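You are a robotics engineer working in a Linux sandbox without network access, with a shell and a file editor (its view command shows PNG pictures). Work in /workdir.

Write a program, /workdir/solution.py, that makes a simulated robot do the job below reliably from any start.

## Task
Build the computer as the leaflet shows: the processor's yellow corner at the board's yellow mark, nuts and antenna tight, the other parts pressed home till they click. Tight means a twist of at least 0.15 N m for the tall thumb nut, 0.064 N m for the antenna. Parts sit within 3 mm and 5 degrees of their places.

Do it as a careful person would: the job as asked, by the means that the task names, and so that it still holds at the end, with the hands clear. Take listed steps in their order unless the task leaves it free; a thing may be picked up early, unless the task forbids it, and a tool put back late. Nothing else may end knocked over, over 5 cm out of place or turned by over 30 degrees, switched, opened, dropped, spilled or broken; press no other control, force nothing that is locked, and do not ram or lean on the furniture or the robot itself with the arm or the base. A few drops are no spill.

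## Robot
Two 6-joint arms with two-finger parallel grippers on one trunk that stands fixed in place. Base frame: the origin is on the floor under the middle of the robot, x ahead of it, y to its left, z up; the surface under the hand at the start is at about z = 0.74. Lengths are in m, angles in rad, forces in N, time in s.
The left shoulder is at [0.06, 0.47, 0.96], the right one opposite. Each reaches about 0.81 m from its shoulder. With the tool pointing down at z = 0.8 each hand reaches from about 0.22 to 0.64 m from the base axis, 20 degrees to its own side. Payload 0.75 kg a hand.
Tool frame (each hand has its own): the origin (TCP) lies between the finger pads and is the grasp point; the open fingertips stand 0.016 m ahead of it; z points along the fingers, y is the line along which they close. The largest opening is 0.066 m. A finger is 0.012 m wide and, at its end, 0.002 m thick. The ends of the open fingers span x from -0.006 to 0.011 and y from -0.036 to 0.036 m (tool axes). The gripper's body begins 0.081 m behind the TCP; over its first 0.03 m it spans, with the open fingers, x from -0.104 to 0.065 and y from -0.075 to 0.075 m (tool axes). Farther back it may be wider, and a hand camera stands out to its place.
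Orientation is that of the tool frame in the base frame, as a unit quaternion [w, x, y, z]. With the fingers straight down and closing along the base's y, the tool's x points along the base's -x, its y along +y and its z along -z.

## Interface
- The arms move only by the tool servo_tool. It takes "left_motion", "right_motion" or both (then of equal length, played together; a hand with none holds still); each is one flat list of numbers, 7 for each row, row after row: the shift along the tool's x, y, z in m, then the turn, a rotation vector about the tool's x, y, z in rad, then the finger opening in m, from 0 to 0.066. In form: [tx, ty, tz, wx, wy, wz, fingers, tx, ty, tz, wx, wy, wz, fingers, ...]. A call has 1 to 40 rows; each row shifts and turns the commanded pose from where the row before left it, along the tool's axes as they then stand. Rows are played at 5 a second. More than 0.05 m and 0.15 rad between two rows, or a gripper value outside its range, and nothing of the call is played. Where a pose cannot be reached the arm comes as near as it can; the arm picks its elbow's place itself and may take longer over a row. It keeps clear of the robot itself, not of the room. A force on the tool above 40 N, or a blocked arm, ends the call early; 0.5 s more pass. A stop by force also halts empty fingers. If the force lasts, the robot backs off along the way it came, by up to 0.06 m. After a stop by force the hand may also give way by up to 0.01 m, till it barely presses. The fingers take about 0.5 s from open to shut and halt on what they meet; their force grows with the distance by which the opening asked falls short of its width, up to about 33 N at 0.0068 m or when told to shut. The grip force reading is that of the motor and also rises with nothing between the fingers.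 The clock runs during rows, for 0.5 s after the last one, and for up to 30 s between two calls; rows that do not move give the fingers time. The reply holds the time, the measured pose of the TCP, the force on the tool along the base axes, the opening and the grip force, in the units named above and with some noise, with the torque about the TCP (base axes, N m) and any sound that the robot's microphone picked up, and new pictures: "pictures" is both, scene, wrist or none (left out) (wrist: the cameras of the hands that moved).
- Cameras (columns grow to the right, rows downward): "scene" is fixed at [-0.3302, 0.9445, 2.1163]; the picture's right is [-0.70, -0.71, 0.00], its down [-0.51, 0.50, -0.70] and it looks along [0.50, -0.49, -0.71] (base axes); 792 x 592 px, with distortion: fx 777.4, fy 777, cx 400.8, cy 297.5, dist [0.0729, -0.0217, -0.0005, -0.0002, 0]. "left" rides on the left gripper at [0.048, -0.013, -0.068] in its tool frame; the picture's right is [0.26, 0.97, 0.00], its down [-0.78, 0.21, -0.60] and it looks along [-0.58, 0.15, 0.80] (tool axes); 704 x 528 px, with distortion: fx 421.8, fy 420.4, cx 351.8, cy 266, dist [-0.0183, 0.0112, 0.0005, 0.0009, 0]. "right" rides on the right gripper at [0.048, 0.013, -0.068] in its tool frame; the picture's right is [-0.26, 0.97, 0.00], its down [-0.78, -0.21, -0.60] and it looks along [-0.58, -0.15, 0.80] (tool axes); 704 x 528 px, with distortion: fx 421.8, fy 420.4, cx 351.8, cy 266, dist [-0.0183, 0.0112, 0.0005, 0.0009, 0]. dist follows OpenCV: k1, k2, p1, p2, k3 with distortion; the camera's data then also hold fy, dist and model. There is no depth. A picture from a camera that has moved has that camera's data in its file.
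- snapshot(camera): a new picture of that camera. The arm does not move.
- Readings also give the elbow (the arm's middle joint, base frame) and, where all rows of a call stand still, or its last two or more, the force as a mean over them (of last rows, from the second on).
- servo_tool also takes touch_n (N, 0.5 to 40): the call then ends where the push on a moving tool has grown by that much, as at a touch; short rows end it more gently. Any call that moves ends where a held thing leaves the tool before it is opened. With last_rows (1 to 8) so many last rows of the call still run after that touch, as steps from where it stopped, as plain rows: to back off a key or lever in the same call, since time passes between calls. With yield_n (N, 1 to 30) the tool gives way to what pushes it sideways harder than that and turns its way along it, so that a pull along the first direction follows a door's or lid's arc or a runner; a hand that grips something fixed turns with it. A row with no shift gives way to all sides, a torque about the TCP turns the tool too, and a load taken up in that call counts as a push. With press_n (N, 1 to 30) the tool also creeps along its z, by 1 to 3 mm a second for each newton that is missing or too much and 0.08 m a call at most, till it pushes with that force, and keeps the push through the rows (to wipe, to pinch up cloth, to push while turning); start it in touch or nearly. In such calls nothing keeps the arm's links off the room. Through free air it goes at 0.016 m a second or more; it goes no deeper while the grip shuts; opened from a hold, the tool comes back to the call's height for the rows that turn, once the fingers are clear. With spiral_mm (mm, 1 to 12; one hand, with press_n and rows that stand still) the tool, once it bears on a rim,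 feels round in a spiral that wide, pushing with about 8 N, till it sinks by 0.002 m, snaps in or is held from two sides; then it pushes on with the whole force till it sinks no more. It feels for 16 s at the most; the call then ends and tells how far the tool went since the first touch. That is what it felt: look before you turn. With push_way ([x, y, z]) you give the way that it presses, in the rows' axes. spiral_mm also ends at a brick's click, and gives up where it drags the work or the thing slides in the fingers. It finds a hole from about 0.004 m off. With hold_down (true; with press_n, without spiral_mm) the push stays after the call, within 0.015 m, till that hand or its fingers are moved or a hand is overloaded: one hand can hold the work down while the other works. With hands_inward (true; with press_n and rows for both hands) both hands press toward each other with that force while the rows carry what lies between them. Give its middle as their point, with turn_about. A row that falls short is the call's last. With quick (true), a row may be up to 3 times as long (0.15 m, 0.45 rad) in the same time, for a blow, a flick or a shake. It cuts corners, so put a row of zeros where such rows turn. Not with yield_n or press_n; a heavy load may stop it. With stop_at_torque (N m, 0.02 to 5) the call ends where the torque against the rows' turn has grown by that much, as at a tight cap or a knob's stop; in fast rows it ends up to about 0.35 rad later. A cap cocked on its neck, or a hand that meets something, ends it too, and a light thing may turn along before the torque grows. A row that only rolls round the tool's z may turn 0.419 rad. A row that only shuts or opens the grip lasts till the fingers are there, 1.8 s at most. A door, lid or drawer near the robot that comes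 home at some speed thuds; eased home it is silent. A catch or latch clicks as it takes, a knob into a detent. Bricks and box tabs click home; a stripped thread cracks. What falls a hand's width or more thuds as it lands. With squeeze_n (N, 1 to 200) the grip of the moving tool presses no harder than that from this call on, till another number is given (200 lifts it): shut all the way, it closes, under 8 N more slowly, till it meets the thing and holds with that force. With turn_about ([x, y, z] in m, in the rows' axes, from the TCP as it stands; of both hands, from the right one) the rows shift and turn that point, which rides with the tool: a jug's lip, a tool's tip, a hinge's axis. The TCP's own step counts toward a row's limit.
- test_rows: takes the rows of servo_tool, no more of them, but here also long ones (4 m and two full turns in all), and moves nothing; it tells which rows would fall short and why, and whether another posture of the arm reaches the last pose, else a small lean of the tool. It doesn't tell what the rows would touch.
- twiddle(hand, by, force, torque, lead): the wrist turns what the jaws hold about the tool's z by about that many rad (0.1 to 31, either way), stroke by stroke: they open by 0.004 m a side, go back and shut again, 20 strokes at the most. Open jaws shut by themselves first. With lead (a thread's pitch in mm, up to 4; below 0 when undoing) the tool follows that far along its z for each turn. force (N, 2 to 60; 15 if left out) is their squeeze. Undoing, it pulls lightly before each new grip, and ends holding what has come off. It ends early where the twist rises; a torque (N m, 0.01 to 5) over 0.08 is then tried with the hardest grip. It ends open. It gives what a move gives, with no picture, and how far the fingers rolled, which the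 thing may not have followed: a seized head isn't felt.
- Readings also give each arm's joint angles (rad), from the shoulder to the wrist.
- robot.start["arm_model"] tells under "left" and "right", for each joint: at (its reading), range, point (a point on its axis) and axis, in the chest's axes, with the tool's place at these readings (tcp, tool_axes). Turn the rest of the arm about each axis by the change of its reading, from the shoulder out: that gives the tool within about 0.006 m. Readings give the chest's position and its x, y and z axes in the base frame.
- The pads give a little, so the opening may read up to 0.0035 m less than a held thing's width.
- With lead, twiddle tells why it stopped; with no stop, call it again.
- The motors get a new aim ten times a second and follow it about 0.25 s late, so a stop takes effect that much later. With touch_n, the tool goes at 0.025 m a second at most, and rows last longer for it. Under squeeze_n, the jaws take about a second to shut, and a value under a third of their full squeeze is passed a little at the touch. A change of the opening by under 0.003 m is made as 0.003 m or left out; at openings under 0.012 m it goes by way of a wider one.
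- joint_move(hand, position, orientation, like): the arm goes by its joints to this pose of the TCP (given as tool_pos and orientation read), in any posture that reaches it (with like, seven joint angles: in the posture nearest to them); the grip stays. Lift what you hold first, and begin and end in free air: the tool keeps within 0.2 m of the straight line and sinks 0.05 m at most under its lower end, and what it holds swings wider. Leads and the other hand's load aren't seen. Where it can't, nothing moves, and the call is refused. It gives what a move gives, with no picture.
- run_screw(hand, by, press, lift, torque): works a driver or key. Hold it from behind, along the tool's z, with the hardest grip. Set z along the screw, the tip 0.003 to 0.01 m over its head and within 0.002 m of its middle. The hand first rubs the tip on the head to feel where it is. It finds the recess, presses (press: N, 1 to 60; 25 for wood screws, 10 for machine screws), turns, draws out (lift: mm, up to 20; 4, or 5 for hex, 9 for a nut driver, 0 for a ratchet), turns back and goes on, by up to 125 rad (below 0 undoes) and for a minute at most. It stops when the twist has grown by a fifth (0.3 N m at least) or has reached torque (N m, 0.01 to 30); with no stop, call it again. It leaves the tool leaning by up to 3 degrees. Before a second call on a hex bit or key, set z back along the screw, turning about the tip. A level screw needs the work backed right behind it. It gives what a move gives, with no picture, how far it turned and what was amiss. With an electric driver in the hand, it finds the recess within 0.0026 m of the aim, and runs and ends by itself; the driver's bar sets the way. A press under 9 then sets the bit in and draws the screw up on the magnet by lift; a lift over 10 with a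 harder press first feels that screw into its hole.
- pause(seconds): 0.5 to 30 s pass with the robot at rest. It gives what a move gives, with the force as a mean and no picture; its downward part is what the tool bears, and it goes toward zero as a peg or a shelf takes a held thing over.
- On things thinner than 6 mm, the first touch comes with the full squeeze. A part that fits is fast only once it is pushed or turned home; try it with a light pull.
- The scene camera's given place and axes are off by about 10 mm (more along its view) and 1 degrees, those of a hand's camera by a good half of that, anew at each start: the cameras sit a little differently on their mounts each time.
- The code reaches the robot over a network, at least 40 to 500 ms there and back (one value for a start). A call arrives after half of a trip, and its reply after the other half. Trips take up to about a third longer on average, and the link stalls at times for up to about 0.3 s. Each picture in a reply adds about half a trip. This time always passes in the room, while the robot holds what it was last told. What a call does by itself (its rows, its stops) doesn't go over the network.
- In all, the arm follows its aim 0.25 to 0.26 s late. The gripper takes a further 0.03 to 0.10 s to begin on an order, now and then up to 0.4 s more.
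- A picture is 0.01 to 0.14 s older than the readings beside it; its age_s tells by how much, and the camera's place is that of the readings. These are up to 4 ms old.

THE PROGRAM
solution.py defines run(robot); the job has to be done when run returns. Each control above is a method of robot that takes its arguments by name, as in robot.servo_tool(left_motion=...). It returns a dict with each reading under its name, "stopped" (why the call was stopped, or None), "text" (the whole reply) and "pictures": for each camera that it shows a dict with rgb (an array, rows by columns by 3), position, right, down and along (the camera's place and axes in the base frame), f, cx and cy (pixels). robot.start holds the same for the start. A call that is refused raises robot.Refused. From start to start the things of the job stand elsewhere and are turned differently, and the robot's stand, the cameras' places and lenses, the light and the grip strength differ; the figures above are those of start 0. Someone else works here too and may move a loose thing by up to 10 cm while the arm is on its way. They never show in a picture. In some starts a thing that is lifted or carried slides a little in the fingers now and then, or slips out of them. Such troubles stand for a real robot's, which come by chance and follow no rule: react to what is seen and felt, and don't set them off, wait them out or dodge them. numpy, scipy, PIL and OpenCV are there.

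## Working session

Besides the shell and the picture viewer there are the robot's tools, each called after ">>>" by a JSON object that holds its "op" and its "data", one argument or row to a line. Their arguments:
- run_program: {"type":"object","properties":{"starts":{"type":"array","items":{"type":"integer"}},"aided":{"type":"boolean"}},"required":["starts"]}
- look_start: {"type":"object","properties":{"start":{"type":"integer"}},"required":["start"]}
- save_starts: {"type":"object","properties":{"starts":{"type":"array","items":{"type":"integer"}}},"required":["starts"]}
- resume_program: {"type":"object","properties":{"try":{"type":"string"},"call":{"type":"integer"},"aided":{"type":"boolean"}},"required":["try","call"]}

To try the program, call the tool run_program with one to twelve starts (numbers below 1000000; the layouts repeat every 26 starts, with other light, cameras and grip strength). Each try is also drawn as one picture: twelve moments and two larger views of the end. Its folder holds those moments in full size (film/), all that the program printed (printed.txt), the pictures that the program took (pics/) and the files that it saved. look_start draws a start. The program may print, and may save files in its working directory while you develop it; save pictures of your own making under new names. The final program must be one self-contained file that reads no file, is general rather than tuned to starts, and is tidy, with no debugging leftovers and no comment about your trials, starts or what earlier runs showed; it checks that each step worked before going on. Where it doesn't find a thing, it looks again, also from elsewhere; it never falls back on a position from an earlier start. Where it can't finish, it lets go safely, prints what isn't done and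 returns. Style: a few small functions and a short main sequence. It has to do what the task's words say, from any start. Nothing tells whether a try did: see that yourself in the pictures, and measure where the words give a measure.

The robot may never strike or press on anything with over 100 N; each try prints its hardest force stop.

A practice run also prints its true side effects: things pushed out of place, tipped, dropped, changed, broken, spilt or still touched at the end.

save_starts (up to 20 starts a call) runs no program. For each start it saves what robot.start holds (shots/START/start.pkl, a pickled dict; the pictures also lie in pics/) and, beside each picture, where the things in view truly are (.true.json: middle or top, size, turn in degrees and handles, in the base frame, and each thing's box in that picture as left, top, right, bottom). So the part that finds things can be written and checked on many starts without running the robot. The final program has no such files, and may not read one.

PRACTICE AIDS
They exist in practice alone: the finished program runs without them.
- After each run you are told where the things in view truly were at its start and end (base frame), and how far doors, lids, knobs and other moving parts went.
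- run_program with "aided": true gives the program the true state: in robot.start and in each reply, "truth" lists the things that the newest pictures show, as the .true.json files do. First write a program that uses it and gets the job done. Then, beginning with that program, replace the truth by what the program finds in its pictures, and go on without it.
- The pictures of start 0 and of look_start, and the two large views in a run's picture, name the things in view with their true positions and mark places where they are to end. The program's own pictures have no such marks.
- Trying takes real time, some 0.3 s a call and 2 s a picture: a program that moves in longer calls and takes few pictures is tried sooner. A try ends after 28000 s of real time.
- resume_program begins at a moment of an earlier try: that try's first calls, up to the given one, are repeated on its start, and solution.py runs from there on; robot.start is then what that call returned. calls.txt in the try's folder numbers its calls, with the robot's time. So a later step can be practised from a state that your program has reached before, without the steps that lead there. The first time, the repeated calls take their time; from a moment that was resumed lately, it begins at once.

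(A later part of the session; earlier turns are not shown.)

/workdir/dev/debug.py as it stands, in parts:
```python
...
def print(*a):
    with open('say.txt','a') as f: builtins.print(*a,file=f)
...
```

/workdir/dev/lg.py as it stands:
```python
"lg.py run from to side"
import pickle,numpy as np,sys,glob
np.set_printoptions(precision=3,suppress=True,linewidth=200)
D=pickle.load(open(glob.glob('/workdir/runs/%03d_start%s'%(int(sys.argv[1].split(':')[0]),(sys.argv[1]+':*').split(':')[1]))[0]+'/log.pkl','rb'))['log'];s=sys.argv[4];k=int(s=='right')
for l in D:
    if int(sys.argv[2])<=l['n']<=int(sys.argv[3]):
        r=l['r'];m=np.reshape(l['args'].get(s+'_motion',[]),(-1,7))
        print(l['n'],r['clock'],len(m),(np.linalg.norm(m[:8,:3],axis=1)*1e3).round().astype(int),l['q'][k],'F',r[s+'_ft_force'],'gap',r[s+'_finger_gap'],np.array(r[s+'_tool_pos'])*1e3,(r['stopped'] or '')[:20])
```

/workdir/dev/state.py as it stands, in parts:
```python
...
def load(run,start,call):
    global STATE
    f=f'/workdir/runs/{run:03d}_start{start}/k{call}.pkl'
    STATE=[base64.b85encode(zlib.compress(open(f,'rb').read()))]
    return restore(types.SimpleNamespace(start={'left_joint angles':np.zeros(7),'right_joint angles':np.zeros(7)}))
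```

```bash
cd /workdir && cat src/k_* src/l_*
```

```text
# ---------------------------------------------------------------- putting parts in

PITCH, FRICTION = 1 * MM, 0.06


def over(part, height):
    """The tool's pose with the part that far over its seat."""
    return up(part.world.board.pose() @ part.seat, height) @ inv(part.local)


def offset(part):
    return inv(part.world.board.pose() @ part.seat) @ part.pose()


def inspect(part):
    """Looks at a part and the board with both hands' cameras; gives the part's height over its seat."""
    desk = part.world
    before = offset(part)
    views = desk.views(*[arm for arm in (desk.other(part.arm), part.arm) if arm is part.arm or norm((arm.pose() - part.pose())[:3, 3]) < 0.3])
    if not desk.fit(desk.board, *views):
        raise Lost(desk.board)
    share = desk.fit(part, *views)
    DEBUG_SEEN(part, part.seat, before, share)
    if not share:
        raise Failed("I have lost sight of the " + part.name)
    return offset(part)[2, 3]


def askew(part):
    return norm(offset(part)[:2, 3]) > 3 * MM or offset(part)[2, 2] < np.cos(7 * DEG)


def inside(part):
    """Tells whether a part that was set down has gone below the rim of its seat."""
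    height, aside = inspect(part), norm(offset(part)[:2, 3])
    if part.depth > 4 * MM:
        return height < part.depth - 1.5 * MM and not askew(part)
    return height < part.depth - 1.2 * MM and not askew(part) or part.clicks and aside < 0.8 * MM or part.world.clicked


def enter(part, attempt):
    """Lines the held part up with its seat and lowers it in; where it lands on the rim, feels for the way in."""
    arm, foot = part.arm, part.local[:3, 3]
    arm.glide(over(part, part.depth + 0.004), 0.006)
    for height in (2.5 * MM, 1.5 * MM):
        inspect(part)
        arm.steer(over(part, part.depth + height), foot, 0.35 * MM, 0.8 * MM)
    arm.bear(over(part, max(0, part.depth - 5 * MM)), 3, foot)
    if inside(part):
        return True
    if norm(offset(part)[:2, 3]) > 2 * MM or part is part.world.chip or not attempt and not part.clicks:
        return False
    arm.feel_about(2 + attempt / 3)
    return inside(part)


def press(part):
    """Pushes a part down its seat, and harder and harder till it clicks; tells whether it is home."""
    arm, foot = part.arm, part.local[:3, 3]
    for _ in range(6):
        if offset(part)[2, 3] > 7 * MM:
            arm.bear(over(part, offset(part)[2, 3] - 5 * MM), 4, foot)
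            inspect(part)
    for force in (5, 11, 17, 22, 27, 32) if part.clicks else [5]:
        if not part.world.clicked:
            arm.bear(over(part, 0), force, foot)
            st("press %d" % force, arm)
    return part.world.clicked if part.clicks else inspect(part) < 1.5 * MM


def regrip(part):
    """Opens, winds the wrist back and grips a screwed part again, round its axis."""
    arm, top = part.arm, part.pose() @ shift(z=part.height + TIP[2]) @ pointing(0)

    def centre(within):
        arm.steer(top @ turn(Z, yaw_of(inv(top) @ arm.pose())) @ shift(-MM), TIP * Z, within, 1.6 * within)

    arm.bear(arm.pose())
    arm.fingers(part.width + 0.01)
    centre(2.5 * MM)
    arm.roll(-2.7, rest=1)
    centre(0.6 * MM)
    arm.fingers(0)


def tighten(part):
    """Turns on in small steps; tells whether the wrist felt more than the twist that is needed."""
    arm, felt = part.arm, [0.0, 0.0]
    while len(felt) < 12 and sorted(felt)[-2] < 1.2 * part.twist + FRICTION and arm.gap > part.width - 3 * MM:
        reply = arm.roll(arm.q[5] + arm.lag[5] + 0.45 * part.twist, rest=3, touching=True)
        felt.append(-links(arm.shoulder, arm.q)[0][:3, 2] @ reply[arm.name + "_torque"])
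    DEBUG_SAY("twists", np.round(felt, 2), arm.gap)
    return sorted(felt)[-2] > part.twist + FRICTION


def screw(part):
    """Runs a part down its thread, stroke by stroke and slowly toward the end, until the wrist feels the twist that it needs."""
    arm, height, stalled, limit = part.arm, offset(part)[2, 3], False, max(0.7 * part.twist, 0.07)
    park(arm.world.other(arm))
    for _ in range(20):
        part.put(arm.world.board, up(part.seat, height), spread(0.5, 0.5))
        regrip(part)
        start, reply = arm.q[5], arm.roll(2.7, 0.145 if stalled or height < 2 * MM else 0.4, stop_at_torque=limit, rest=1)
        height = max(0.0, height - (arm.q[5] - start) / (2 * np.pi) * PITCH)
        DEBUG_SAY("stroke", arm.q[5] - start, height, arm.gap, true_of(arm.world, part)[:1])
        tight = reply["stopped"] and stalled and arm.q[5] - start < 2 and (limit > part.twist or tighten(part))
        if arm.gap < part.width - 4 * MM:
            raise Failed("the fingers have slipped off the " + part.name)
        if tight:
            return part.put(arm.world.board, part.seat, spread(0.5, 0.5))
        stalled = bool(reply["stopped"])
    raise Failed("the " + part.name + " does not get tight")


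def let_go(part, onto):
    arm = part.arm
    arm.bear(arm.pose())
    hang(part, onto, spread(0.7, 1))
    arm.fingers(min(OPEN, part.width + 0.012))
    arm.glide(up(arm.pose(), part.summit() - apply(arm.pose(), TIP)[2] + 0.02))


def put_back(part):
    """Sets a held part down where it came from."""
    arm, desk, (parent, local) = part.arm, part.world, part.origin
    travel(arm, up(parent.pose() @ local @ inv(part.local), 0.04))
    if parent is not desk.top:
        desk.fit(parent, *desk.views(arm))
    place = parent.pose() @ local @ inv(part.local)
    arm.steer(up(place, 0.025), part.local[:3, 3])
    arm.bear(place, 2, part.local[:3, 3])
    if (arm.pose() - place)[2, 3] > 4 * MM:
        arm.feel_about(3)
    let_go(part, parent)


def mount(part):
    """Carries the held part to its seat and, with the other hand's camera watching, puts it in."""
    arm, desk = part.arm, part.world
    part.mounts += 1
    travel(arm, over(part, part.depth + 0.025))
    watch(desk.other(arm), part, up(desk.board.pose() @ part.seat, part.depth), 5 * (part.mounts - 1))
    inspect(part)
    desk.clicked = False
    if not any(enter(part, attempt) and (part.twist or press(part)) for attempt in range(5)):
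        raise Failed("the " + part.name + " does not go in")


def check(part):
    """Looks whether a part has stayed in its seat after the fingers let go."""
    part.done = False
    if inspect(part) > 2.6 * MM or askew(part):
        raise Failed("the " + part.name + " does not sit right")
    part.done = True


# ---------------------------------------------------------------- the job

def fetch(part):
    """Takes a part up; one that is already on its thread is only reached for."""
    bring_near(part)
    found = plan(part)
    if not found:
        raise Lost(part.root(), "I cannot reach the ")
    grip, part.seat = found
    DEBUG_SAY("plan", show(grip @ turn(Y, np.pi)), yaw_of(part.seat) / DEG, *[part.arm.angles(T @ grip).round(2) for T in (part.pose(), part.world.board.pose() @ part.seat)])
    if part.twist and part.parent is part.world.board:
        return reach_for(part, grip, opening(part.width))
    part.origin = part.parent, part.local
    pick(part, grip)
    DEBUG_KEEP(part.world, "picked", part)


def install(part):
    """Takes a part to its seat and fastens it; if it has twice failed to go in, it is put back and gripped anew."""
    if not part.done:
        park(part.world.other(part.arm))
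        if part.parent is part.arm and part.mounts == 2:
            put_back(part)
        if part.parent is not part.arm:
            fetch(part)
        if part.parent is part.arm:
            mount(part)
        if part.twist:
            screw(part)
        part.done = True
        let_go(part, part.world.board)
    if not part.twist:
        check(part)
    DEBUG_KEEP(part.world, "placed", part)


def withdraw(arm):
    """Stops pushing, opens an empty hand and lifts the hand a little."""
    arm.bear(arm.pose())
    if len(arm.family()) == 1 and arm.gap > EMPTY:
        arm.fingers(min(OPEN, arm.gap + 0.014))
    arm.play(arm.rows_to([raised(arm, arm.q, min(arm.pose()[2, 3] + 0.05, 1.0))], 0.008))


def persist(desk, step, *arguments):
    """Does a step; after a mishap, gets the hands clear, looks again and starts the step anew."""
    mishap = None
    for _ in range(6):
        try:
            for arm in desk.arms if mishap else ():
                withdraw(arm)
            if isinstance(mishap, Lost):
                find_again(mishap.thing)
            return step(*arguments)
        except Failed as error:
            DEBUG_TELL("mishap", error)
            DEBUG_KEEP(desk, "mishap")
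            mishap = error
    raise mishap


def hands_off(desk):
    """Sets a part that is still held down where it came from, and takes the hands out of the way."""
    for arm in desk.arms:
        withdraw(arm)
    for part in desk.held():
        park(desk.other(part.arm))
        put_back(part)
    for arm in desk.arms:
        park(arm)


def build(desk):
    for part in desk.parts:
        DEBUG_SAY("=====", part.name)
        persist(desk, install, part)


def run(robot):
    desk = Desk(robot)
    try:
        for arm in desk.arms:
            persist(desk, calibrate, arm)
        persist(desk, survey, desk)
        DEBUG_KEEP(desk, "surveyed")
        persist(desk, draw_board, desk)
        DEBUG_KEEP(desk, "drawn")
        build(desk)
    except (Failed, Hopeless) as error:
        tell("Stopped:", error)
    try:
        persist(desk, hands_off, desk)
    except (Failed, Hopeless) as error:
        tell("The hands are not clear:", error)
    left = [part.name for part in desk.parts if not part.done]
    tell("Not done: " + ", ".join(left) if left else "The computer is built.")
```

```bash
cd /workdir && cat src/h_* src/i_*
```

```text
# ---------------------------------------------------------------- the desk and what is on it

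class Failed(Exception):
    pass


class Hopeless(Exception):
    pass


class Lost(Failed):
    """A thing is not where it was thought to be."""

    def __init__(self, thing, message="I have lost the "):
        super().__init__(message + thing.name)
        self.thing = thing.guises[0]


class Thing(Body):
    """Something on the table that `arm` deals with, gripped `height` mm over its foot; it looks the same `turns` ways round."""

    def __init__(self, desk, name, solids, arm, turns=2, height=5):
        super().__init__(desk, name, solids)
        self.arm, self.turns, self.home, self.guises = arm, turns, None, [self]
        self.height = height * MM
        self.width = np.ptp(self.section(self.height), axis=0)[:2].min()

    def section(self, height):
        """The corners of the pieces that rise above a height."""
        return np.concatenate([s.corners for s in self.shape.solids if s.corners[:, 2].max() > height])

    def root(self):
        """The rack or board that it stands in, or else itself."""
        return self.parent if isinstance(self.parent, Thing) else self

    def summit(self):
        """The height of its highest point, or of what stands in it."""
        return apply(self.pose(), self.whole().corners)[:, 2].max()

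    def doubts(self):
        if self.parent is self.arm:
            slight, slid = spread(np.array([4, 2, 4]), np.array([4, 7, 4])) / 10, spread(np.array([4, 0.5, 5]), np.array([1.5, 9, 1.5]))
            return [adjoint(inv(self.local)) @ doubt for doubt in (slight, slid)]
        return [planar(0.4, 0.2), planar(10, 5)] if self.parent is self.world.top else [spread(0.4, 0.7), spread(2.5, 4)]


class Part(Thing):
    """It goes to `seat` on the board, `depth` mm into it, where it clicks, lies loose or is screwed on with `twist`."""

    def __init__(self, desk, name, solids, arm, seat, depth, height, turns=2, rack=None, rest=(0, 0, 0), twist=0.0, clicks=True):
        super().__init__(desk, name, solids, arm, turns, height)
        self.seat, self.depth = shift(*np.multiply(seat[:3], MM)) @ turn(Z, seat[3] * DEG), depth * MM
        self.twist, self.clicks, self.done = twist, clicks and not twist, False
        self.origin, self.mounts = None, 0
        if rack:
            self.put(rack, shift(*np.multiply(rest[:3], MM)) @ turn(Z, rest[3] * DEG), spread(0.3, 0.4))


class Fallen(Thing):
    """Stands in for a part for as long as that lies on its side, at the pose `lie`."""

    def __init__(self, part, lie):
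        super().__init__(part.world, part.name, [solid.placed(lie) for solid in part.shape.solids], part.arm, 1, 3)
        self.part, self.lie, self.guises = part, lie, part.guises
        self.guises.append(self)

    def known(self):
        return self.part.parent is self and super().known()

    def put(self, parent, local, doubt):
        super().put(parent, local, doubt)
        self.part.put(self, self.lie, spread(0.1, 0.1))


def kit(desk):
    """The racks, and the parts in the order of the leaflet."""
    left, right = desk.arms
    racks = chip_rack, sticks, drives, plugs, cards = [
        Thing(desk, "processor stand", pedestal(), left, 1, 2), Thing(desk, "memory rack", memory_rack(), left, 1),
        Thing(desk, "drive rack", drive_rack(), right), Thing(desk, "holder", holder(), right, 1), Thing(desk, "card rack", card_rack(), right, 1)]
    parts = [Part(desk, "processor", processor(), left, (0, 0, 22.8, 0), 3, 2.9, 1, chip_rack, (0, 0, 16, 0), clicks=False),
             Part(desk, "cooler", cooler(), left, (0, 0, 29, 0), 14, 14, clicks=False),
             *[Part(desk, "thumb nut", nut(), left, (x, 0, 33, 0), 10, 27, 0, twist=0.15) for x in (STUD, -STUD)],
             Part(desk, "fan", fan(), left, (0, 0, 57, 0), 1, 4, 4)]
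    for name, colour, slot_y, rack_y in (("white", WHITE, -58, -19), ("white", WHITE, 58, 57), ("red", RED, -81, -57), ("red", RED, 81, 19)):
        parts.append(Part(desk, name + " memory stick", memory(colour), left, (-2, slot_y, PCB, 0), 7, 21, 2, sticks, (0, rack_y, 5, 0)))
    parts += [Part(desk, "drive", drive(), right, (19.9, -151.4 + 15.5 * s, 10.6, 0), 22.3, 78, 2, drives, (0, 24 * s, 4, 0)) for s in (1, -1)]
    parts += [Part(desk, "flash stick", flash(), right, (-80.1, -155, 11, 0), 12, 32, 2, plugs, (0, 30, 4, 0)),
              Part(desk, "heat sink", heat_sink(), right, (-122, -96.1, PCB, 0), 2.6, 5),
              Part(desk, "antenna", antenna(), right, (-140.1, -155, 21, 0), 7, 40, 0, plugs, (0, -30, 15, 0), twist=0.064),
              Part(desk, "graphics card", graphics_card(), right, (-90, 20, PCB, 0), 7, 52, 1, cards, (26, 0, 5, 0)),
              Part(desk, "sound card", sound_card(), right, (-150, 35, PCB, 0), 7, 32, 1, cards, (-36, 0, 5, 0))]
    for part in parts[2:4]:
        Fallen(part, shift(z=11.1 * MM) @ turn(Y, 81.3 * DEG) @ shift(z=-34.6 * MM))
    return racks, parts


class Desk(World):
    def __init__(self, robot):
        super().__init__()
        self.robot, self.arms, self.gains, self.lenses, self.clicked = robot, [], {}, {}, False
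        self.top = Body(self, "table")
        self.top.put(None, np.eye(4), adjoint(on_table(0.5, 0, 0)) @ spread(np.array([0, 0, 0.7]), np.array([0.05, 0.05, 0])))
        self.trunk = Body(self, "robot", trunk())
        self.trunk.put(None, np.eye(4), spread(0, 0))
        self.arms = self.left, self.right = Arm(self, "left"), Arm(self, "right")
        self.board = Thing(self, "board", board(), self.left, 1)
        self.racks, self.parts = kit(self)
        self.chip, self.chip_stand, self.holder = self.parts[0], self.racks[0], self.racks[3]

    def other(self, arm):
        return self.right if arm is self.left else self.left

    def call(self, name, **arguments):
        try:
            reply = getattr(self.robot, name)(**arguments)
        except self.robot.Refused as error:
            raise Failed("a move was refused: " + str(error)) from error
        for arm in self.arms:
            arm.read(reply)
        self.clicked |= any(line.startswith("heard") and ("snap" in line or "click" in line) for line in reply["text"].splitlines())
        DEBUG_CALL(self, name, arguments, reply)
        for part in self.held():
            if part.arm.gap < max(part.width - 0.006, 0.002):
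                part.put(self.top, part.pose(), planar(8, 8))
                raise Lost(part)
        return reply

    def held(self):
        return [part for part in self.parts if part.parent is part.arm]

    def standing(self):
        return [b for b in self.bodies if b.parent is self.top and b.known()]

    def views(self, *arms):
        """New pictures of these arms' cameras."""
        reply = self.call("servo_tool", pictures="wrist", **{arm.name + "_motion": [0.0] * 6 + [arm.grip] for arm in arms})
        return [self.view(arm.camera, reply) for arm in arms]

    def view(self, camera, reply):
        """A camera's picture, in colours scaled so that the table shows its usual one."""
        picture = reply["pictures"][camera.name]
        view = View(picture, camera.pose(), self.gains.get(camera, 1.0), camera)
        if camera not in self.gains:
            pixels = np.stack(np.meshgrid(*[np.arange(4, n, 8) for n in view.size]), -1).reshape(-1, 2)
            x, y, _ = view.ground(pixels, 0).T
            colours = view.rgb[pixels[:, 1], pixels[:, 0]][(x > 0.2) & (x < 0.8) & (np.abs(y) < 0.65)]
            colours = colours[colours.sum(1) > 0.7 * np.percentile(colours.sum(1), 85)]
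            self.gains[camera] = np.array(TABLE) / np.median(colours, 0)
            view.rgb *= np.float32(self.gains[camera])
        self.lenses[camera] = view
        return view


# ---------------------------------------------------------------- finding things

def sight(thing):
    """Fits a thing, and what it stands in, to a new picture of its arm's camera."""
    desk, root = thing.world, thing.root()
    view, = desk.views(thing.arm)
    share = desk.fit(root, view)
    if thing is not root:
        share += desk.fit(thing, view, doubts=thing.doubts()[:1 + int(share < 0.5)], least=0.5)
    if not share:
        raise Lost(root)


def apart(shape, T, other, place):
    """The gap between the footprints of two shapes; below zero where they overlap."""
    gaps = []
    for a, b, between in ((shape, other, inv(T) @ place), (other, shape, inv(place) @ T)):
        corners = apply(between, b.corners)[:, :2]
        gaps += [*(corners.min(0) - a.high[:2]), *(a.low[:2] - corners.max(0))]
    return max(gaps)


def elbow_room(thing, T, but=None):
    return min([apart(thing.shape, T, b.shape, b.pose()) for b in thing.world.standing() if b not in (thing, but)], default=1.0)


def yellow_corner(view, chip):
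    """The quarter turns that bring the processor's yellow corner to where a picture shows it."""
    quarters = [turn(Z, k * np.pi / 2) for k in range(4)]
    marks = np.array([apply(inv(view.camera.pose()) @ chip.pose() @ T, np.array([-11.5, 11.5, 6]) * MM) for T in quarters])
    DEBUG_SAY("yellow", view.sample(view.pixels(marks), 1.0) @ (1, 1, -2))
    return quarters[np.argmax(view.sample(view.pixels(marks), 1.0) @ (1, 1, -2))]


def guesses(view, thing, guises):
    """Where a thing's colours show on the table: the guise, its parent and pose, the doubt of that, and how well the colours fit."""
    desk, scene = thing.world, thing.world.scene()
    for guise in guises:
        shape, view.T = guise.whole(), view.camera.pose()
        for score, T in spot(view, shape, np.arange(0, 360 / (guise.turns or 360), 15) * DEG, scene, 4):
            shown, whole = Edges(view, [(shape, T)] + scene), Edges(view, [(shape, T)], margin=-300)
            if score > 0.5 and elbow_room(guise, T) > -0.012 and shown.count > 0.7 * whole.count:
                yield guise, desk.top, T, planar(30 if thing is desk.board else 8, 8), score


def recognise(view, thing, haunts=()):
    """Searches a picture for a thing, at its haunts and wherever its colours show, and takes the place where its edges fit best."""
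    desk, best = thing.world, 1.25
    before = after = desk.estimate()
    options = [(thing, *haunt, 0.62) for haunt in haunts] + list(guesses(view, thing, thing.guises if haunts else [thing]))
    for guise, parent, local, doubt, score in options:
        guise.put(parent, local, doubt)
        share = desk.measure(view, guise, 0.55)
        DEBUG_SAY("recognise", thing.name, guise is thing, parent.name, share, float(score), local[:2, 3], round(yaw_of(local) / DEG))
        if share >= 0.55 and share + score > best:
            guise.home = guise.pose()
            best, after = share + score, desk.estimate()
        desk.restore(before)
    desk.restore(after)
    if thing.known() and thing in (desk.chip, desk.chip_stand):
        thing.put(thing.parent, thing.local @ yellow_corner(view, desk.chip), planar(8, 8) if thing.parent is desk.top else spread(2, 3))
        desk.fit(thing, view)
        thing.home = thing.pose()


def overviews(arm, points):
    """Takes pictures of these places on the table from high up, then again from other angles, and fits what is known."""
    for distance, elevation, skip in ((0.36, 65, 0), (0.3, 55, 3), (0.3, 75, 5)):
        for x, y in points:
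            poses = list(lookouts(arm, np.array([x, y, TABLE_Z]), [distance, distance - 0.04], [elevation, elevation - 12]))
            if poses:
                travel(arm, poses[skip % len(poses)])
                view, = arm.world.views(arm)
                for thing in arm.world.standing():
                    arm.world.fit(thing, view, doubts=[planar(0.4, 0.2)], least=0.55)
                yield view


def beat(arm):
    """Places that between them take in an arm's side of the table."""
    return [(x, y * arm.sign) for x, y in ((0.45, 0.3), (0.68, 0.3), (0.58, 0.48), (0.35, 0.15))]


def find(arm, things, points, haunts=()):
    for thing in things:
        thing.put(arm.world.top, None, spread(0, 0))
    for view in overviews(arm, points):
        for thing in things:
            if not thing.known():
                recognise(view, thing, haunts)
        if all(thing.known() for thing in things):
            return
    raise Hopeless("I cannot find the " + ", ".join(thing.name for thing in things if not thing.known()))


def find_again(thing):
    """Searches round a thing's last place. A dropped part may be back where it was, or on the board; a moved rack's home moves along."""
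    desk, last, home, haunts = thing.world, thing.pose(), thing.home, []
    arm, (x, y) = desk.other(thing.arm) if len(thing.arm.family()) > 1 else thing.arm, last[:2, 3]
    if isinstance(thing, Part) and thing.origin:
        below = inv(desk.board.pose()) @ on_table(x, y, yaw_of(last), (PCB + 4) * MM)
        haunts = [(*thing.origin, spread(3, 5)), (desk.board, thing.seat, spread(3, 5))]
        haunts += [(desk.board, below, spread(8, 8))] * bool(desk.board.shape.distance(below[None, :3, 3]) < 0.015)
    find(arm, [thing], [(x, y), (x - 0.08, y + 0.05), (x + 0.06, y - 0.05), *beat(arm)], haunts)
    if not isinstance(thing, Part):
        thing.home = thing.local @ inv(last) @ home


def calibrate(arm):
    """Learns how a hand's camera sits from how it shows the fingers; starts anew where a second picture does not agree."""
    desk, mount = arm.world, arm.camera.local
    desk.fit(arm, desk.view(arm.camera, desk.robot.start))
    park(arm)
    arm.fingers(0.025)
    for least in (0.55, 0.6, 0.5, 0.35):
        if desk.fit(arm, *desk.views(arm)) > least:
            return arm.fingers(OPEN)
        arm.camera.put(arm, mount, MOUNT)
        arm.roll(arm.q[5] + 0.6, rest=1)
    raise Hopeless("the " + arm.name + " camera does not show the fingers")


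def survey(desk):
    """Learns what the joints are off by from the board, and where everything stands."""
    find(desk.left, [desk.board], [(0.55, 0.08), (0.45, 0.0), (0.65, 0.1)])
    for arm in desk.arms:
        list(itertools.islice(overviews(arm, [apply(desk.board.pose(), (-0.06, -0.03, 0))[:2]]), 3))
        things = [t for t in desk.racks + desk.parts if t.arm is arm and t.root() is t]
        find(arm, sorted(things, key=lambda thing: -thing.width), beat(arm))
        park(arm)
```

```bash
cd /workdir && python3 dev/lg.py 052:223 920 934 right; cat dev/debug.py | head -120
```

```text
920 1641.2 4 [6 6 6 6] [ 0.065  0.988  1.151  1.459  0.578 -1.81 ] F [-14.6, -1.7, 5.9] gap 0.045 [ 722.  -318.3  813.6] 
921 1642.4 3 [2 0 0] [ 0.066  0.991  1.15   1.464  0.572 -1.803] F [-10.1, -0.8, 4.8] gap 0.045 [ 722.6 -318.8  812.3] 
922 1643.7 3 [0 0 0] [ 0.066  0.991  1.15   1.461  0.572 -1.803] F [-11.6, -1.7, 5.3] gap 0.0267 [ 722.6 -318.7  812.2] 
923 1644.7 2 [0 0] [ 0.066  0.991  1.148  1.459  0.572 -1.801] F [-9.7, -2.1, 3.8] gap 0.0267 [ 722.7 -318.7  812.2] 
924 1646.9 8 [5 5 5 5 5 5 5 0] [ 0.066  0.986  1.151  1.433  0.572 -1.775] F [17.7, 1.9, -11.3] gap 0.0267 [ 721.4 -319.   812.7] 
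925 1648.2 4 [4 4 4 0] [ 0.066  0.973  1.157  1.419  0.574 -1.763] F [18.7, 1.6, -13.5] gap 0.0267 [ 720.8 -319.3  817.9] 
926 1649.4 3 [4 4 0] [ 0.066  0.968  1.156  1.422  0.575 -1.765] F [6.7, 0.7, -11.9] gap 0.0267 [ 721.6 -318.8  821.7] 
927 1650.8 4 [4 4 4 0] [ 0.065  0.939  1.162  1.41   0.578 -1.735] F [19.5, 0.3, -12.7] gap 0.0267 [ 722.9 -318.8  837.9] 
928 1652.2 4 [3 3 3 0] [ 0.066  0.915  1.169  1.379  0.578 -1.705] F [18.7, 1.5, -12.3] gap 0.0267 [ 722.5 -319.3  848.1] 
929 1653.7 25 [39 38 37 38 38 37 37 37] [ 0.066  0.906  1.13   1.147  0.644 -1.435] F [7.5, -0.3, -2.5] gap 0.0267 [ 712.8 -317.4  847.7] stopped in row 4 (ri
930 1662.6 40 [14 14 14 14 14 14 13 13] [ 0.682  0.487  1.485  1.196  0.619 -1.47 ] F [13.5, 11.7, -6.5] gap 0.0267 [459.7  -6.8 977.8] 
931 1668.3 25 [13 13 13 13 13 13 13 13] [ 0.98   0.55   1.774  1.848  0.548 -2.231] F [0.3, 0.7, -1.1] gap 0.0 [294.7  59.1 883.5] stopped in row 23 (r
932 1669.7 0 [] [ 0.98   0.55   1.774  1.848  0.548 -2.231] F [0.1, 0.3, -0.4] gap 0.0 [294.7  59.1 883.5] 
933 1670.9 0 [] [ 0.98   0.55   1.774  1.848  0.548 -2.231] F [0.5, 0.4, 0.2] gap 0.0 [294.7  59.1 883.5] 
934 1671.7 0 [] [ 0.98   0.55   1.774  1.848  0.548 -2.231] F [0.6, -0.3, -2.2] gap 0.0 [294.6  59.1 883.5] 
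import pickle, time, traceback
np.set_printoptions(precision=3, suppress=True, linewidth=200)
def F(x): return x
import builtins
def print(*a):
    with open('say.txt','a') as f: builtins.print(*a,file=f)
def tell(*a): print(*a);builtins.print(*a)
class DBG: calls=0; log=[]; fits=[]; steer=False; fit=True; t0=time.process_time(); shots=0; clock=0; say=True; truth={}
def DEBUG_SAY(*a):
    if DBG.say: print('   .',*[round(float(x),4) if isinstance(x,(float,np.floating)) else x for x in a])
def DEBUG_STEER(arm,e):
    if DBG.steer: print('   steer',(e[:3]*1e3).round(1),(e[3:]/DEG).round(1),((arm.q-getattr(arm,'q0',arm.q))*1e3).round(),(arm.lag*1e3).round());arm.q0=arm.q
def DEBUG_CALL(desk,name,args,reply):
    DBG.calls+=1;DBG.clock=reply.get('clock');DBG.shots+=len(reply.get('pictures') or {})
    known=('clock','left_','right_','left joints','right joints','chest')
    extra=[l for l in reply['text'].split('\n') if l and not l.startswith(known)]
    DBG.truth.update({(x['name'],tuple(x['centre'])):(DBG.calls,x) for x in things(reply)});extra=[l for l in extra if not l.startswith(('truth','stops so far')) and l!='heard: fake click' and l!=reply['stopped']]
    if extra or reply['stopped']: print('  !',DBG.calls,name,{k:v for k,v in args.items() if 'motion' not in k},reply['stopped'],extra)
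    DBG.log.append(dict(n=DBG.calls,name=name,args=args,r={k:v for k,v in reply.items() if k!='pictures'},q=[a.q for a in desk.arms],lag=[a.lag for a in desk.arms],err=[a.errors for a in desk.arms]))
def DEBUG(view,scene,body,share,count,u):
    if not hasattr(view,'n'): view.n=DBG.calls
    if DBG.fit: print('   .','fit',view.n,view.camera.name,body.name,round(share,2),count,'u',round(norm(u),1),(twist_of(inv(body.pose())@scene[0][1])/np.repeat([MM,DEG],3)).round(1))
    DBG.fits.append(dict(n=view.n,cam=view.camera.name,name=body.name,T=view.T,B=scene[0][1],share=share,count=count))
    if getattr(DBG,'draw',True):
        im=np.clip(view.rgb[...,::-1],0,255).astype(np.uint8).copy();e=Edges(view,scene,5,1500)
        if e.count:
            px,_=e.flow(view,inv(view.T)@scene[0][1]);d,g=e.match(view,px,2.5)
            for p,dd,gg in zip(px,d,g): cv2.circle(im,tuple(int(v) for v in np.round(p*16)),12,(0,255,255) if gg>.4 and abs(dd)<.8 else (255,0,255) if gg>.4 else (0,0,255),-1,cv2.LINE_AA,4)
        cv2.putText(im,f'{view.n} {view.camera.name} {body.name} {share:.2f} {count}',(4,520),0,.6,(0,255,0),2)
        cv2.imwrite(f'f{view.n:04d}_{len(DBG.fits):03d}_{body.name.replace(" ","_")}.jpg',im,[1,88])
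def dump(): pickle.dump(dict(log=DBG.log,fits=DBG.fits),open('log.pkl','wb'));tell('calls',DBG.calls,'pictures',DBG.shots,'clock',DBG.clock,'cpu',round(time.process_time()-DBG.t0))
def keep(desk,tag=''):
    B=desk.bodies;plain=lambda v:v is None or isinstance(v,(int,float,bool,np.ndarray,np.floating))
    skip=('section','depth','height','width','turns','sign','lie','twist','clicks')
    st=dict(start=DBG.start,calls=DBG.calls,cov=desk.cov,gains={B.index(k):v for k,v in desk.gains.items()},
      bodies=[(b.parent and B.index(b.parent),{k:v for k,v in vars(b).items() if plain(v) and k not in skip and k not in('parent','shape')}) for b in B])
    for b,(p,d) in zip(B,st['bodies']):
        if getattr(b,'origin',None): d['origin']=(B.index(b.origin[0]),b.origin[1])
    pickle.dump(st,open(f'k{DBG.calls}.pkl','wb'));print('== kept',DBG.calls,tag,'t',DBG.clock)
def restore(robot):
    import base64,zlib,types
    now=np.abs([np.array(robot.start[a+'_joint angles'])[[0,1,3,4,5,6]] for a in ('left','right')])
    st=min([pickle.loads(zlib.decompress(base64.b85decode(x))) for x in STATE],key=lambda st:norm(now-np.abs([d['q'] for p,d in st['bodies'] if 'q' in d])))
    DBG.start=st['start'];DBG.calls=st['calls']+(st['calls']==62)
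    desk=Desk(types.SimpleNamespace(start=st['start']));desk.robot=robot;B=desk.bodies;desk.cov=np.pad(st['cov'],(0,len(desk.cov)-len(st['cov'])));desk.gains={B[k]:v for k,v in st['gains'].items()}
    for b,(p,d) in zip(B,st['bodies']): b.parent=None if p is None else B[p];vars(b).update(d)
    for b in desk.parts:
        if b.origin is not None: b.origin=(B[b.origin[0]],b.origin[1]) if isinstance(b.origin,tuple) else (desk.top,b.origin)
    for a in desk.arms: a.shape=Shape(hand(a.gap));desk.lenses[a.camera]=View({**st['start']['pictures'][a.name],'rgb':np.zeros((528,704,3))},np.eye(4))
    return desk
def begin(robot):
    DBG.start={**{k:v for k,v in robot.start.items() if k!='truth'},'pictures':{c:{k:v for k,v in p.items() if k!='rgb'} for c,p in robot.start['pictures'].items()}}
def show(T): return (twist_of(T)/np.repeat([MM,DEG],3)).round(1)
def st(tag,arm): print(tag,'#',DBG.calls,'p',(arm.pose()[:3,3]*1e3).round(1),'lag',(arm.lag*1e3).round(),'F',arm.force,'gap',round(arm.gap*1e3,1))
def DEBUG_SNAP(r): DBG.calls+=1;return r
def things(r):
    t=r.get('truth') or [];return t['things'] if isinstance(t,dict) else t
def true_of(desk,part):
    c=apply(part.pose(),(part.shape.low+part.shape.high)/2);g=[x for n,x in DBG.truth.values() if part.name.split()[-1] in x['name'] and n>=DBG.calls-1]
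    if not g: return '',''
    x=min(g,key=lambda x:norm(c-x['centre']));return 'true z %.0f'%(x['foot_top_z'][0]*1e3-740),((c-x['centre'])*1e3).round(1),x['tilt']
def DEBUG_SEEN(part,seat,before,shares): print('  >',DBG.calls,show(before),show(offset(part)),np.round(shares,2),'F',part.arm.force,*true_of(part.world,part))
def DEBUG_KEEP(desk,tag,part=None):
    if part and tag=='placed' and getattr(part,'told',0): return
    if part and tag=='placed': part.told=1
    keep(desk,tag+' '+(part.name if part else ''))
def census(desk,truth):
    out=[]
    for p in desk.parts:
        if not p.known(): out.append(p.name[:4]+':?');continue
        c=apply(p.pose(),(p.shape.low+p.shape.high)/2);x=min([x for x in truth if p.name in x['name']] or truth,key=lambda x:norm(c-x['centre']))
        out.append('%.0f/%.0f'%(norm((c-x['centre'])[:2])*1e3,wrap(yaw_of(p.pose())-(x['yaw']+90)*DEG,2*np.pi/(p.turns or 360))/DEG))
    return ' '.join(out)
def DEBUG_TELL(*a): tell(DBG.calls,*a)
```

```bash
cd /workdir && grep -n "=====" runs/052_start223/say.txt | tail -4; awk '/===== graphics/{f=1} f' runs/052_start223/say.txt | cut -c1-260 | head -50; python3 - <<'E'
import pickle
L=pickle.load(open('runs/052_start223/log.pkl','rb'))['log']
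for e in L[926:932]:
    print(e['n'],e['r']['text'][:900].replace('\n',' | ')[:700]);print()
E
```

```text
892:   . ===== heat sink
938:   . ===== antenna
991:   . ===== graphics card
1305:   . ===== sound card
   . ===== graphics card
   . move card rack 4.1055 [ -0.   -6.9  51.   31.3 -31.3  86. ] -25.0 [ -1.9 -29.9  -0.    0.   -0.  -54. ]
   . right travel [ 0.681 -0.287  0.864] spare 0.007 4
   . fit 896 right card rack 0.65 848 u 2.0 [ 0.6 -0.6 -1.4 -0.3 -0.3 -0.3]
   . fit 896 right card rack 0.68 848 u 1.7 [ 0.6 -0.6 -1.4 -0.4 -0.4 -0.7]
   . fit 896 right sound card 0.98 78 u 1.0 [ 0.2 -0.2 -0.3 -0.3 -0.1 -0.2]
   . fit 898 right card rack 0.67 885 u 1.5 [ 0.3  0.2  0.1  0.1 -0.1 -0. ]
   . fit 898 right sound card 0.94 156 u 0.8 [-0.1 -0.1 -0.3  0.   0.4  0. ]
   . at grip [ 0.   0.2  0.2  0.1 -0.1  0. ]
shut # 904 p [ 680.5 -285.3  795. ] lag [-1.  5.  1. -3. -1.  2.] F [-0.2 -0.3  3.9] gap 7.4
haul # 905 p [ 683.3 -283.8  794.9] lag [ -0. -34.  16.   0. -14.  12.] F [19.8  1.7 -4.3] gap 7.1
haul # 906 p [ 686.5 -287.5  794.6] lag [  2. -29.   3.  -9.  -1.  28.] F [19.9  2.1 -3.8] gap 7.1
haul # 907 p [ 688.9 -284.4  794.6] lag [ -0. -30.   3. -11.  -0.  30.] F [18.7  2.3 -5. ] gap 7.1
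haul # 908 p [ 691.5 -285.7  794.6] lag [ -1. -29.  -1. -14.   0.  34.] F [19.2  3.2 -5.4] gap 7.1
   . fit 912 right card rack 0.69 660 u 2.6 [-0.3  0.8 -1.8 -0.1  0.2  1.5]
   . slid card rack [-0.5  1.1 -1.5 -0.1  0.1  2. ] from home [ -1.2 -28.9  -1.5  -0.    0.2 -52. ]
   . plan [-12.5 -13.4  68.2  46.7 -46.7  80.9] 0.0 [ 0.06  0.99  1.16  1.48  0.58 -1.84] [ 0.98  0.66  1.8   2.02  0.59 -2.43]
   . right travel [ 0.72  -0.327  0.86 ] spare 0.0015 2
   . fit 914 right card rack 0.8 232 u 2.5 [-1.3  1.   1.2  0.2 -0.   0.3]
   . fit 914 right graphics card 0.81 234 u 0.4 [-0.1  0.   0.1 -0.   0.  -0. ]
   . fit 916 right card rack 0.54 620 u 1.4 [ 0.1  0.8  0.1 -0.   0.   0. ]
   . fit 916 right card rack 0.56 620 u 1.5 [-0.1  0.4  0.2  0.1  0.1  0.2]
   . fit 916 right graphics card 0.59 530 u 1.1 [ 0.1 -0.  -0.2 -0.4  0.2 -0.5]
   . at grip [-0.3  0.1  0.5  0.1  0.   0.3]
shut # 923 p [ 721.4 -325.9  811.6] lag [-1.  4.  3.  6. -0. -2.] F [-9.7 -2.1  3.8] gap 26.7
haul # 924 p [ 720.1 -326.2  812.1] lag [ -1. -46.   6.  -5.   3.   9.] F [ 17.7   1.9 -11.3] gap 26.7
haul # 925 p [ 719.6 -326.4  817.4] lag [ -1. -53.   4.   5.   4.   6.] F [ 18.7   1.6 -13.5] gap 26.7
haul # 926 p [ 720.4 -325.9  821.2] lag [ -1. -55.   0.  14.   3.   5.] F [  6.7   0.7 -11.9] gap 26.7
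haul # 927 p [ 721.8 -325.9  837.4] lag [  0. -53.   1.   0.   2.  11.] F [ 19.5   0.3 -12.7] gap 26.7
haul # 928 p [ 721.5 -326.4  847.7] lag [  1. -51.  -4. -13.   6.  25.] F [ 18.7   1.5 -12.3] gap 26.7
== kept 928 picked graphics card t 1652.2
   . right travel [0.29  0.049 0.86 ] spare 0.0041 5
  ! 929 servo_tool {} stopped in row 4 (right hand): the force on the tool passed its limit at 40 N (the readings are from after the stop); the commanded pose is now the measured one []
   . right travel [0.29  0.049 0.86 ] spare 0.0041 5
  ! 931 servo_tool {} stopped in row 23 (right hand): the held thing left the tool; the commanded pose is now the measured one ['heard: thud, thud']
931 mishap I have lost the graphics card
== kept 931 mishap  t 1668.3
  ! 932 servo_tool {} None ['heard: thud, thud']
  ! 941 servo_tool {} None ["right hand out of reach, approached as far as the arm can: row 1 (row 1: the arm would meet the robot's body; short by 0.008 m and 0.017 rad)"]
   . right travel [ 0.268 -0.031  1.011] spare 0.007 1
   . fit 943 right board 0.7 900 u 3.1 [ 0.5 -4.   0.6 -0.1  0.1 -0.5]
   . fit 943 right processor stand 0.0 0 u 0.0 [0. 0. 0. 0. 0. 0.]
   . fit 943 right memory rack 0.0 0 u 0.0 [0. 0. 0. 0. 0. 0.]
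   . fit 943 right drive rack 0.0 0 u 0.0 [0. 0. 0. 0. 0. 0.]
   . fit 943 right holder 0.0 0 u 0.0 [0. 0. 0. 0. 0. 0.]
   . fit 943 right card rack 0.0 0 u 0.0 [0. 0. 0. 0. 0. 0.]
   . fit 943 right graphics card 0.0 0 u 0.0 [0. 0. 0. 0. 0. 0.]
   . recognise graphics card True card rack 0.0 0.62 [0.026 0.   ] 0
   . fit 943 right graphics card 0.24 338 u 2.4 [ 0.2  1.7  1.   2.7 11.3 -0.4]
   . recognise graphics card True board 0.2383 0.62 [-0.09  0.02] 0
927 clock: 1650.8 | left_tool_pos: [0.2955, 0.4628, 1.0225] | left_orientation: [0.003, -0.021, 1.0, -0.004] | left_ft_force: [0.5, 0.5, 0.2] | left_torque: [0.03, 0.02, -0.02] | left_finger_gap: 0.0657 | left_finger_force: 0.2 | left_joint angles: [0.023, -0.405, 0.0, 2.1, 0.009, 1.44, 0.063] | left_elbow: [-0.0041, 0.4709, 1.259] | right_tool_pos: [0.7229, -0.3188, 0.8379] | right_orientation: [0.465, -0.302, 0.811, 0.186] | right_ft_force: [19.5, 0.3, -12.7] | right_torque: [-0.03, 0.0, 0.0] | right_finger_gap: 0.0267 | right_finger_force: 27.7 | right_joint angles: [0.065, 0.939, 0.0, 1.162, 1.41, 0.578, -1.735] | right_elbow: [0.3368, -0.4521, 1.089] | right joints allow a turn about the to

928 clock: 1652.2 | left_tool_pos: [0.2955, 0.4628, 1.0225] | left_orientation: [0.003, -0.021, 1.0, -0.004] | left_ft_force: [0.3, 0.5, 0.2] | left_torque: [-0.02, -0.01, 0.03] | left_finger_gap: 0.0657 | left_finger_force: 0.1 | left_joint angles: [0.023, -0.405, 0.0, 2.1, 0.009, 1.44, 0.063] | left_elbow: [-0.0041, 0.4709, 1.259] | right_tool_pos: [0.7225, -0.3193, 0.8481] | right_orientation: [0.465, -0.304, 0.811, 0.183] | right_ft_force: [18.7, 1.5, -12.3] | right_torque: [0.07, 0.06, 0.03] | right_finger_gap: 0.0267 | right_finger_force: 27.6 | right_joint angles: [0.066, 0.915, 0.0, 1.169, 1.379, 0.578, -1.705] | right_elbow: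 [0.334, -0.452, 1.0959] | right joints allow a turn about the 

929 clock: 1653.7 | left_tool_pos: [0.2955, 0.4628, 1.0225] | left_orientation: [0.003, -0.021, 1.0, -0.004] | left_ft_force: [0.2, 0.6, -0.2] | left_torque: [-0.01, -0.02, 0.0] | left_finger_gap: 0.0657 | left_finger_force: 0.0 | left_joint angles: [0.023, -0.405, 0.0, 2.1, 0.009, 1.44, 0.063] | left_elbow: [-0.0041, 0.4709, 1.259] | right_tool_pos: [0.7128, -0.3174, 0.8477] | right_orientation: [0.412, -0.304, 0.835, 0.202] | right_ft_force: [7.5, -0.3, -2.5] | right_torque: [-0.03, 0.12, 0.19] | right_finger_gap: 0.0267 | right_finger_force: 27.9 | right_joint angles: [0.066, 0.906, 0.0, 1.129, 1.147, 0.644, -1.435] | right_elbow: [0.3321, -0.452, 1.098] | right joints allow a turn about the 

930 clock: 1662.6 | left_tool_pos: [0.2955, 0.4628, 1.0225] | left_orientation: [0.003, -0.021, 1.0, -0.004] | left_ft_force: [-0.2, 0.1, -0.4] | left_torque: [-0.02, -0.02, 0.0] | left_finger_gap: 0.0657 | left_finger_force: 0.0 | left_joint angles: [0.023, -0.405, 0.0, 2.1, 0.009, 1.44, 0.063] | left_elbow: [-0.0041, 0.4709, 1.259] | right_tool_pos: [0.4597, -0.0068, 0.9778] | right_orientation: [0.377, -0.532, 0.688, 0.319] | right_ft_force: [13.5, 11.7, -6.5] | right_torque: [-0.08, 0.11, 0.25] | right_finger_gap: 0.0267 | right_finger_force: 28.1 | right_joint angles: [0.682, 0.485, 0.0, 1.485, 1.196, 0.62, -1.47] | right_elbow: [0.2101, -0.349, 1.1969] | right joints allow a turn about the

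931 clock: 1668.3 | left_tool_pos: [0.2955, 0.4628, 1.0225] | left_orientation: [0.003, -0.021, 1.0, -0.004] | left_ft_force: [-0.2, 0.4, -0.1] | left_torque: [-0.04, 0.0, 0.02] | left_finger_gap: 0.0657 | left_finger_force: 0.0 | left_joint angles: [0.023, -0.405, 0.0, 2.1, 0.009, 1.44, 0.063] | left_elbow: [-0.0041, 0.4709, 1.259] | right_tool_pos: [0.2947, 0.0591, 0.8835] | right_orientation: [-0.36, 0.617, -0.599, -0.361] | right_ft_force: [0.3, 0.7, -1.1] | right_torque: [0.06, 0.04, -0.06] | right_finger_gap: 0.0 | right_finger_force: 21.7 | right_joint angles: [0.979, 0.55, 0.0, 1.775, 1.848, 0.548, -2.231] | right_elbow: [0.1759, -0.2981, 1.1851] | right joints allow a turn about the too

932 clock: 1669.7 | left_tool_pos: [0.2956, 0.4629, 1.0226] | left_orientation: [0.004, -0.02, 1.0, -0.004] | left_ft_force: [-2.6, -1.4, -2.8] | left_mean force: [-2.75, -1.13, -2.89] | left_torque: [-0.03, -0.16, 0.04] | left_finger_gap: 0.0657 | left_finger_force: 0.0 | left_joint angles: [0.023, -0.405, 0.0, 2.1, 0.009, 1.44, 0.061] | left_elbow: [-0.0041, 0.4709, 1.259] | right_tool_pos: [0.2947, 0.0591, 0.8835] | right_orientation: [-0.36, 0.617, -0.599, -0.361] | right_ft_force: [0.1, 0.3, -0.4] | right_mean force: [-0.22, -0.14, -0.35] | right_torque: [0.03, 0.03, -0.01] | right_finger_gap: 0.0 | right_finger_force: 22.3 | right_joint angles: [0.979, 0.55, 0.0, 1.775, 1.848, 0.548, -2.23
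```

```bash
cd /workdir && ls runs/052_start223/ | grep -v '^f0\|^f1' | head -50; ls runs/052_start223/film; tail -30 runs/052_start223/printed.txt | cut -c1-300; cat dev/ims.py
```

```text
calls.txt
film
film.png
k1026.pkl
k105.pkl
k1051.pkl
k123.pkl
k160.pkl
k177.pkl
k312.pkl
k314.pkl
k338.pkl
k34.pkl
k428.pkl
k447.pkl
k470.pkl
k487.pkl
k509.pkl
k526.pkl
k550.pkl
k569.pkl
k602.pkl
k621.pkl
k639.pkl
k658.pkl
k66.pkl
k683.pkl
k702.pkl
k730.pkl
k749.pkl
k772.pkl
k790.pkl
k811.pkl
k829.pkl
k84.pkl
k894.pkl
k928.pkl
k931.pkl
log.pkl
pics
printed.txt
say.txt
solution.py
00_0s.png
01_46s.png
02_95s.png
03_194s.png
04_301s.png
05_476s.png
06_656s.png
07_811s.png
08_999s.png
09_1373s.png
10_1697s.png
11_1993s.png
314 mishap I have lost the thumb nut
931 mishap I have lost the graphics card
SKIP graphics card I cannot find the graphics card
Not done: graphics card
calls 1061 pictures 250 clock 1992.9 cpu 167
"ims.py run n1 n2 ... : tiles the last fit overlay of each call"
import sys,glob,cv2,numpy as np
d=glob.glob('/workdir/runs/%03d_start%s'%(int(sys.argv[1].split(':')[0]),(sys.argv[1]+':*').split(':')[1]))[0];ims=[]
for a in sys.argv[2:]:
    n,*w=a.split(':');f=sorted(glob.glob(f'{d}/f{int(n):04d}_*{w[0] if w else ""}*.jpg'));ims.append(cv2.imread(f[-1]))
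c=min(len(ims),2 if len(ims)==4 else 3);H=max(i.shape[0] for i in ims);W=max(i.shape[1] for i in ims);S=np.zeros((H*((len(ims)+c-1)//c),W*c,3),np.uint8)
for k,i in enumerate(ims): S[k//c*H:k//c*H+i.shape[0],k%c*W:k%c*W+i.shape[1]]=i
cv2.imwrite('/workdir/dev/s.png',S if c<3 else cv2.resize(S,None,fx=.66,fy=.66,interpolation=cv2.INTER_AREA))
```

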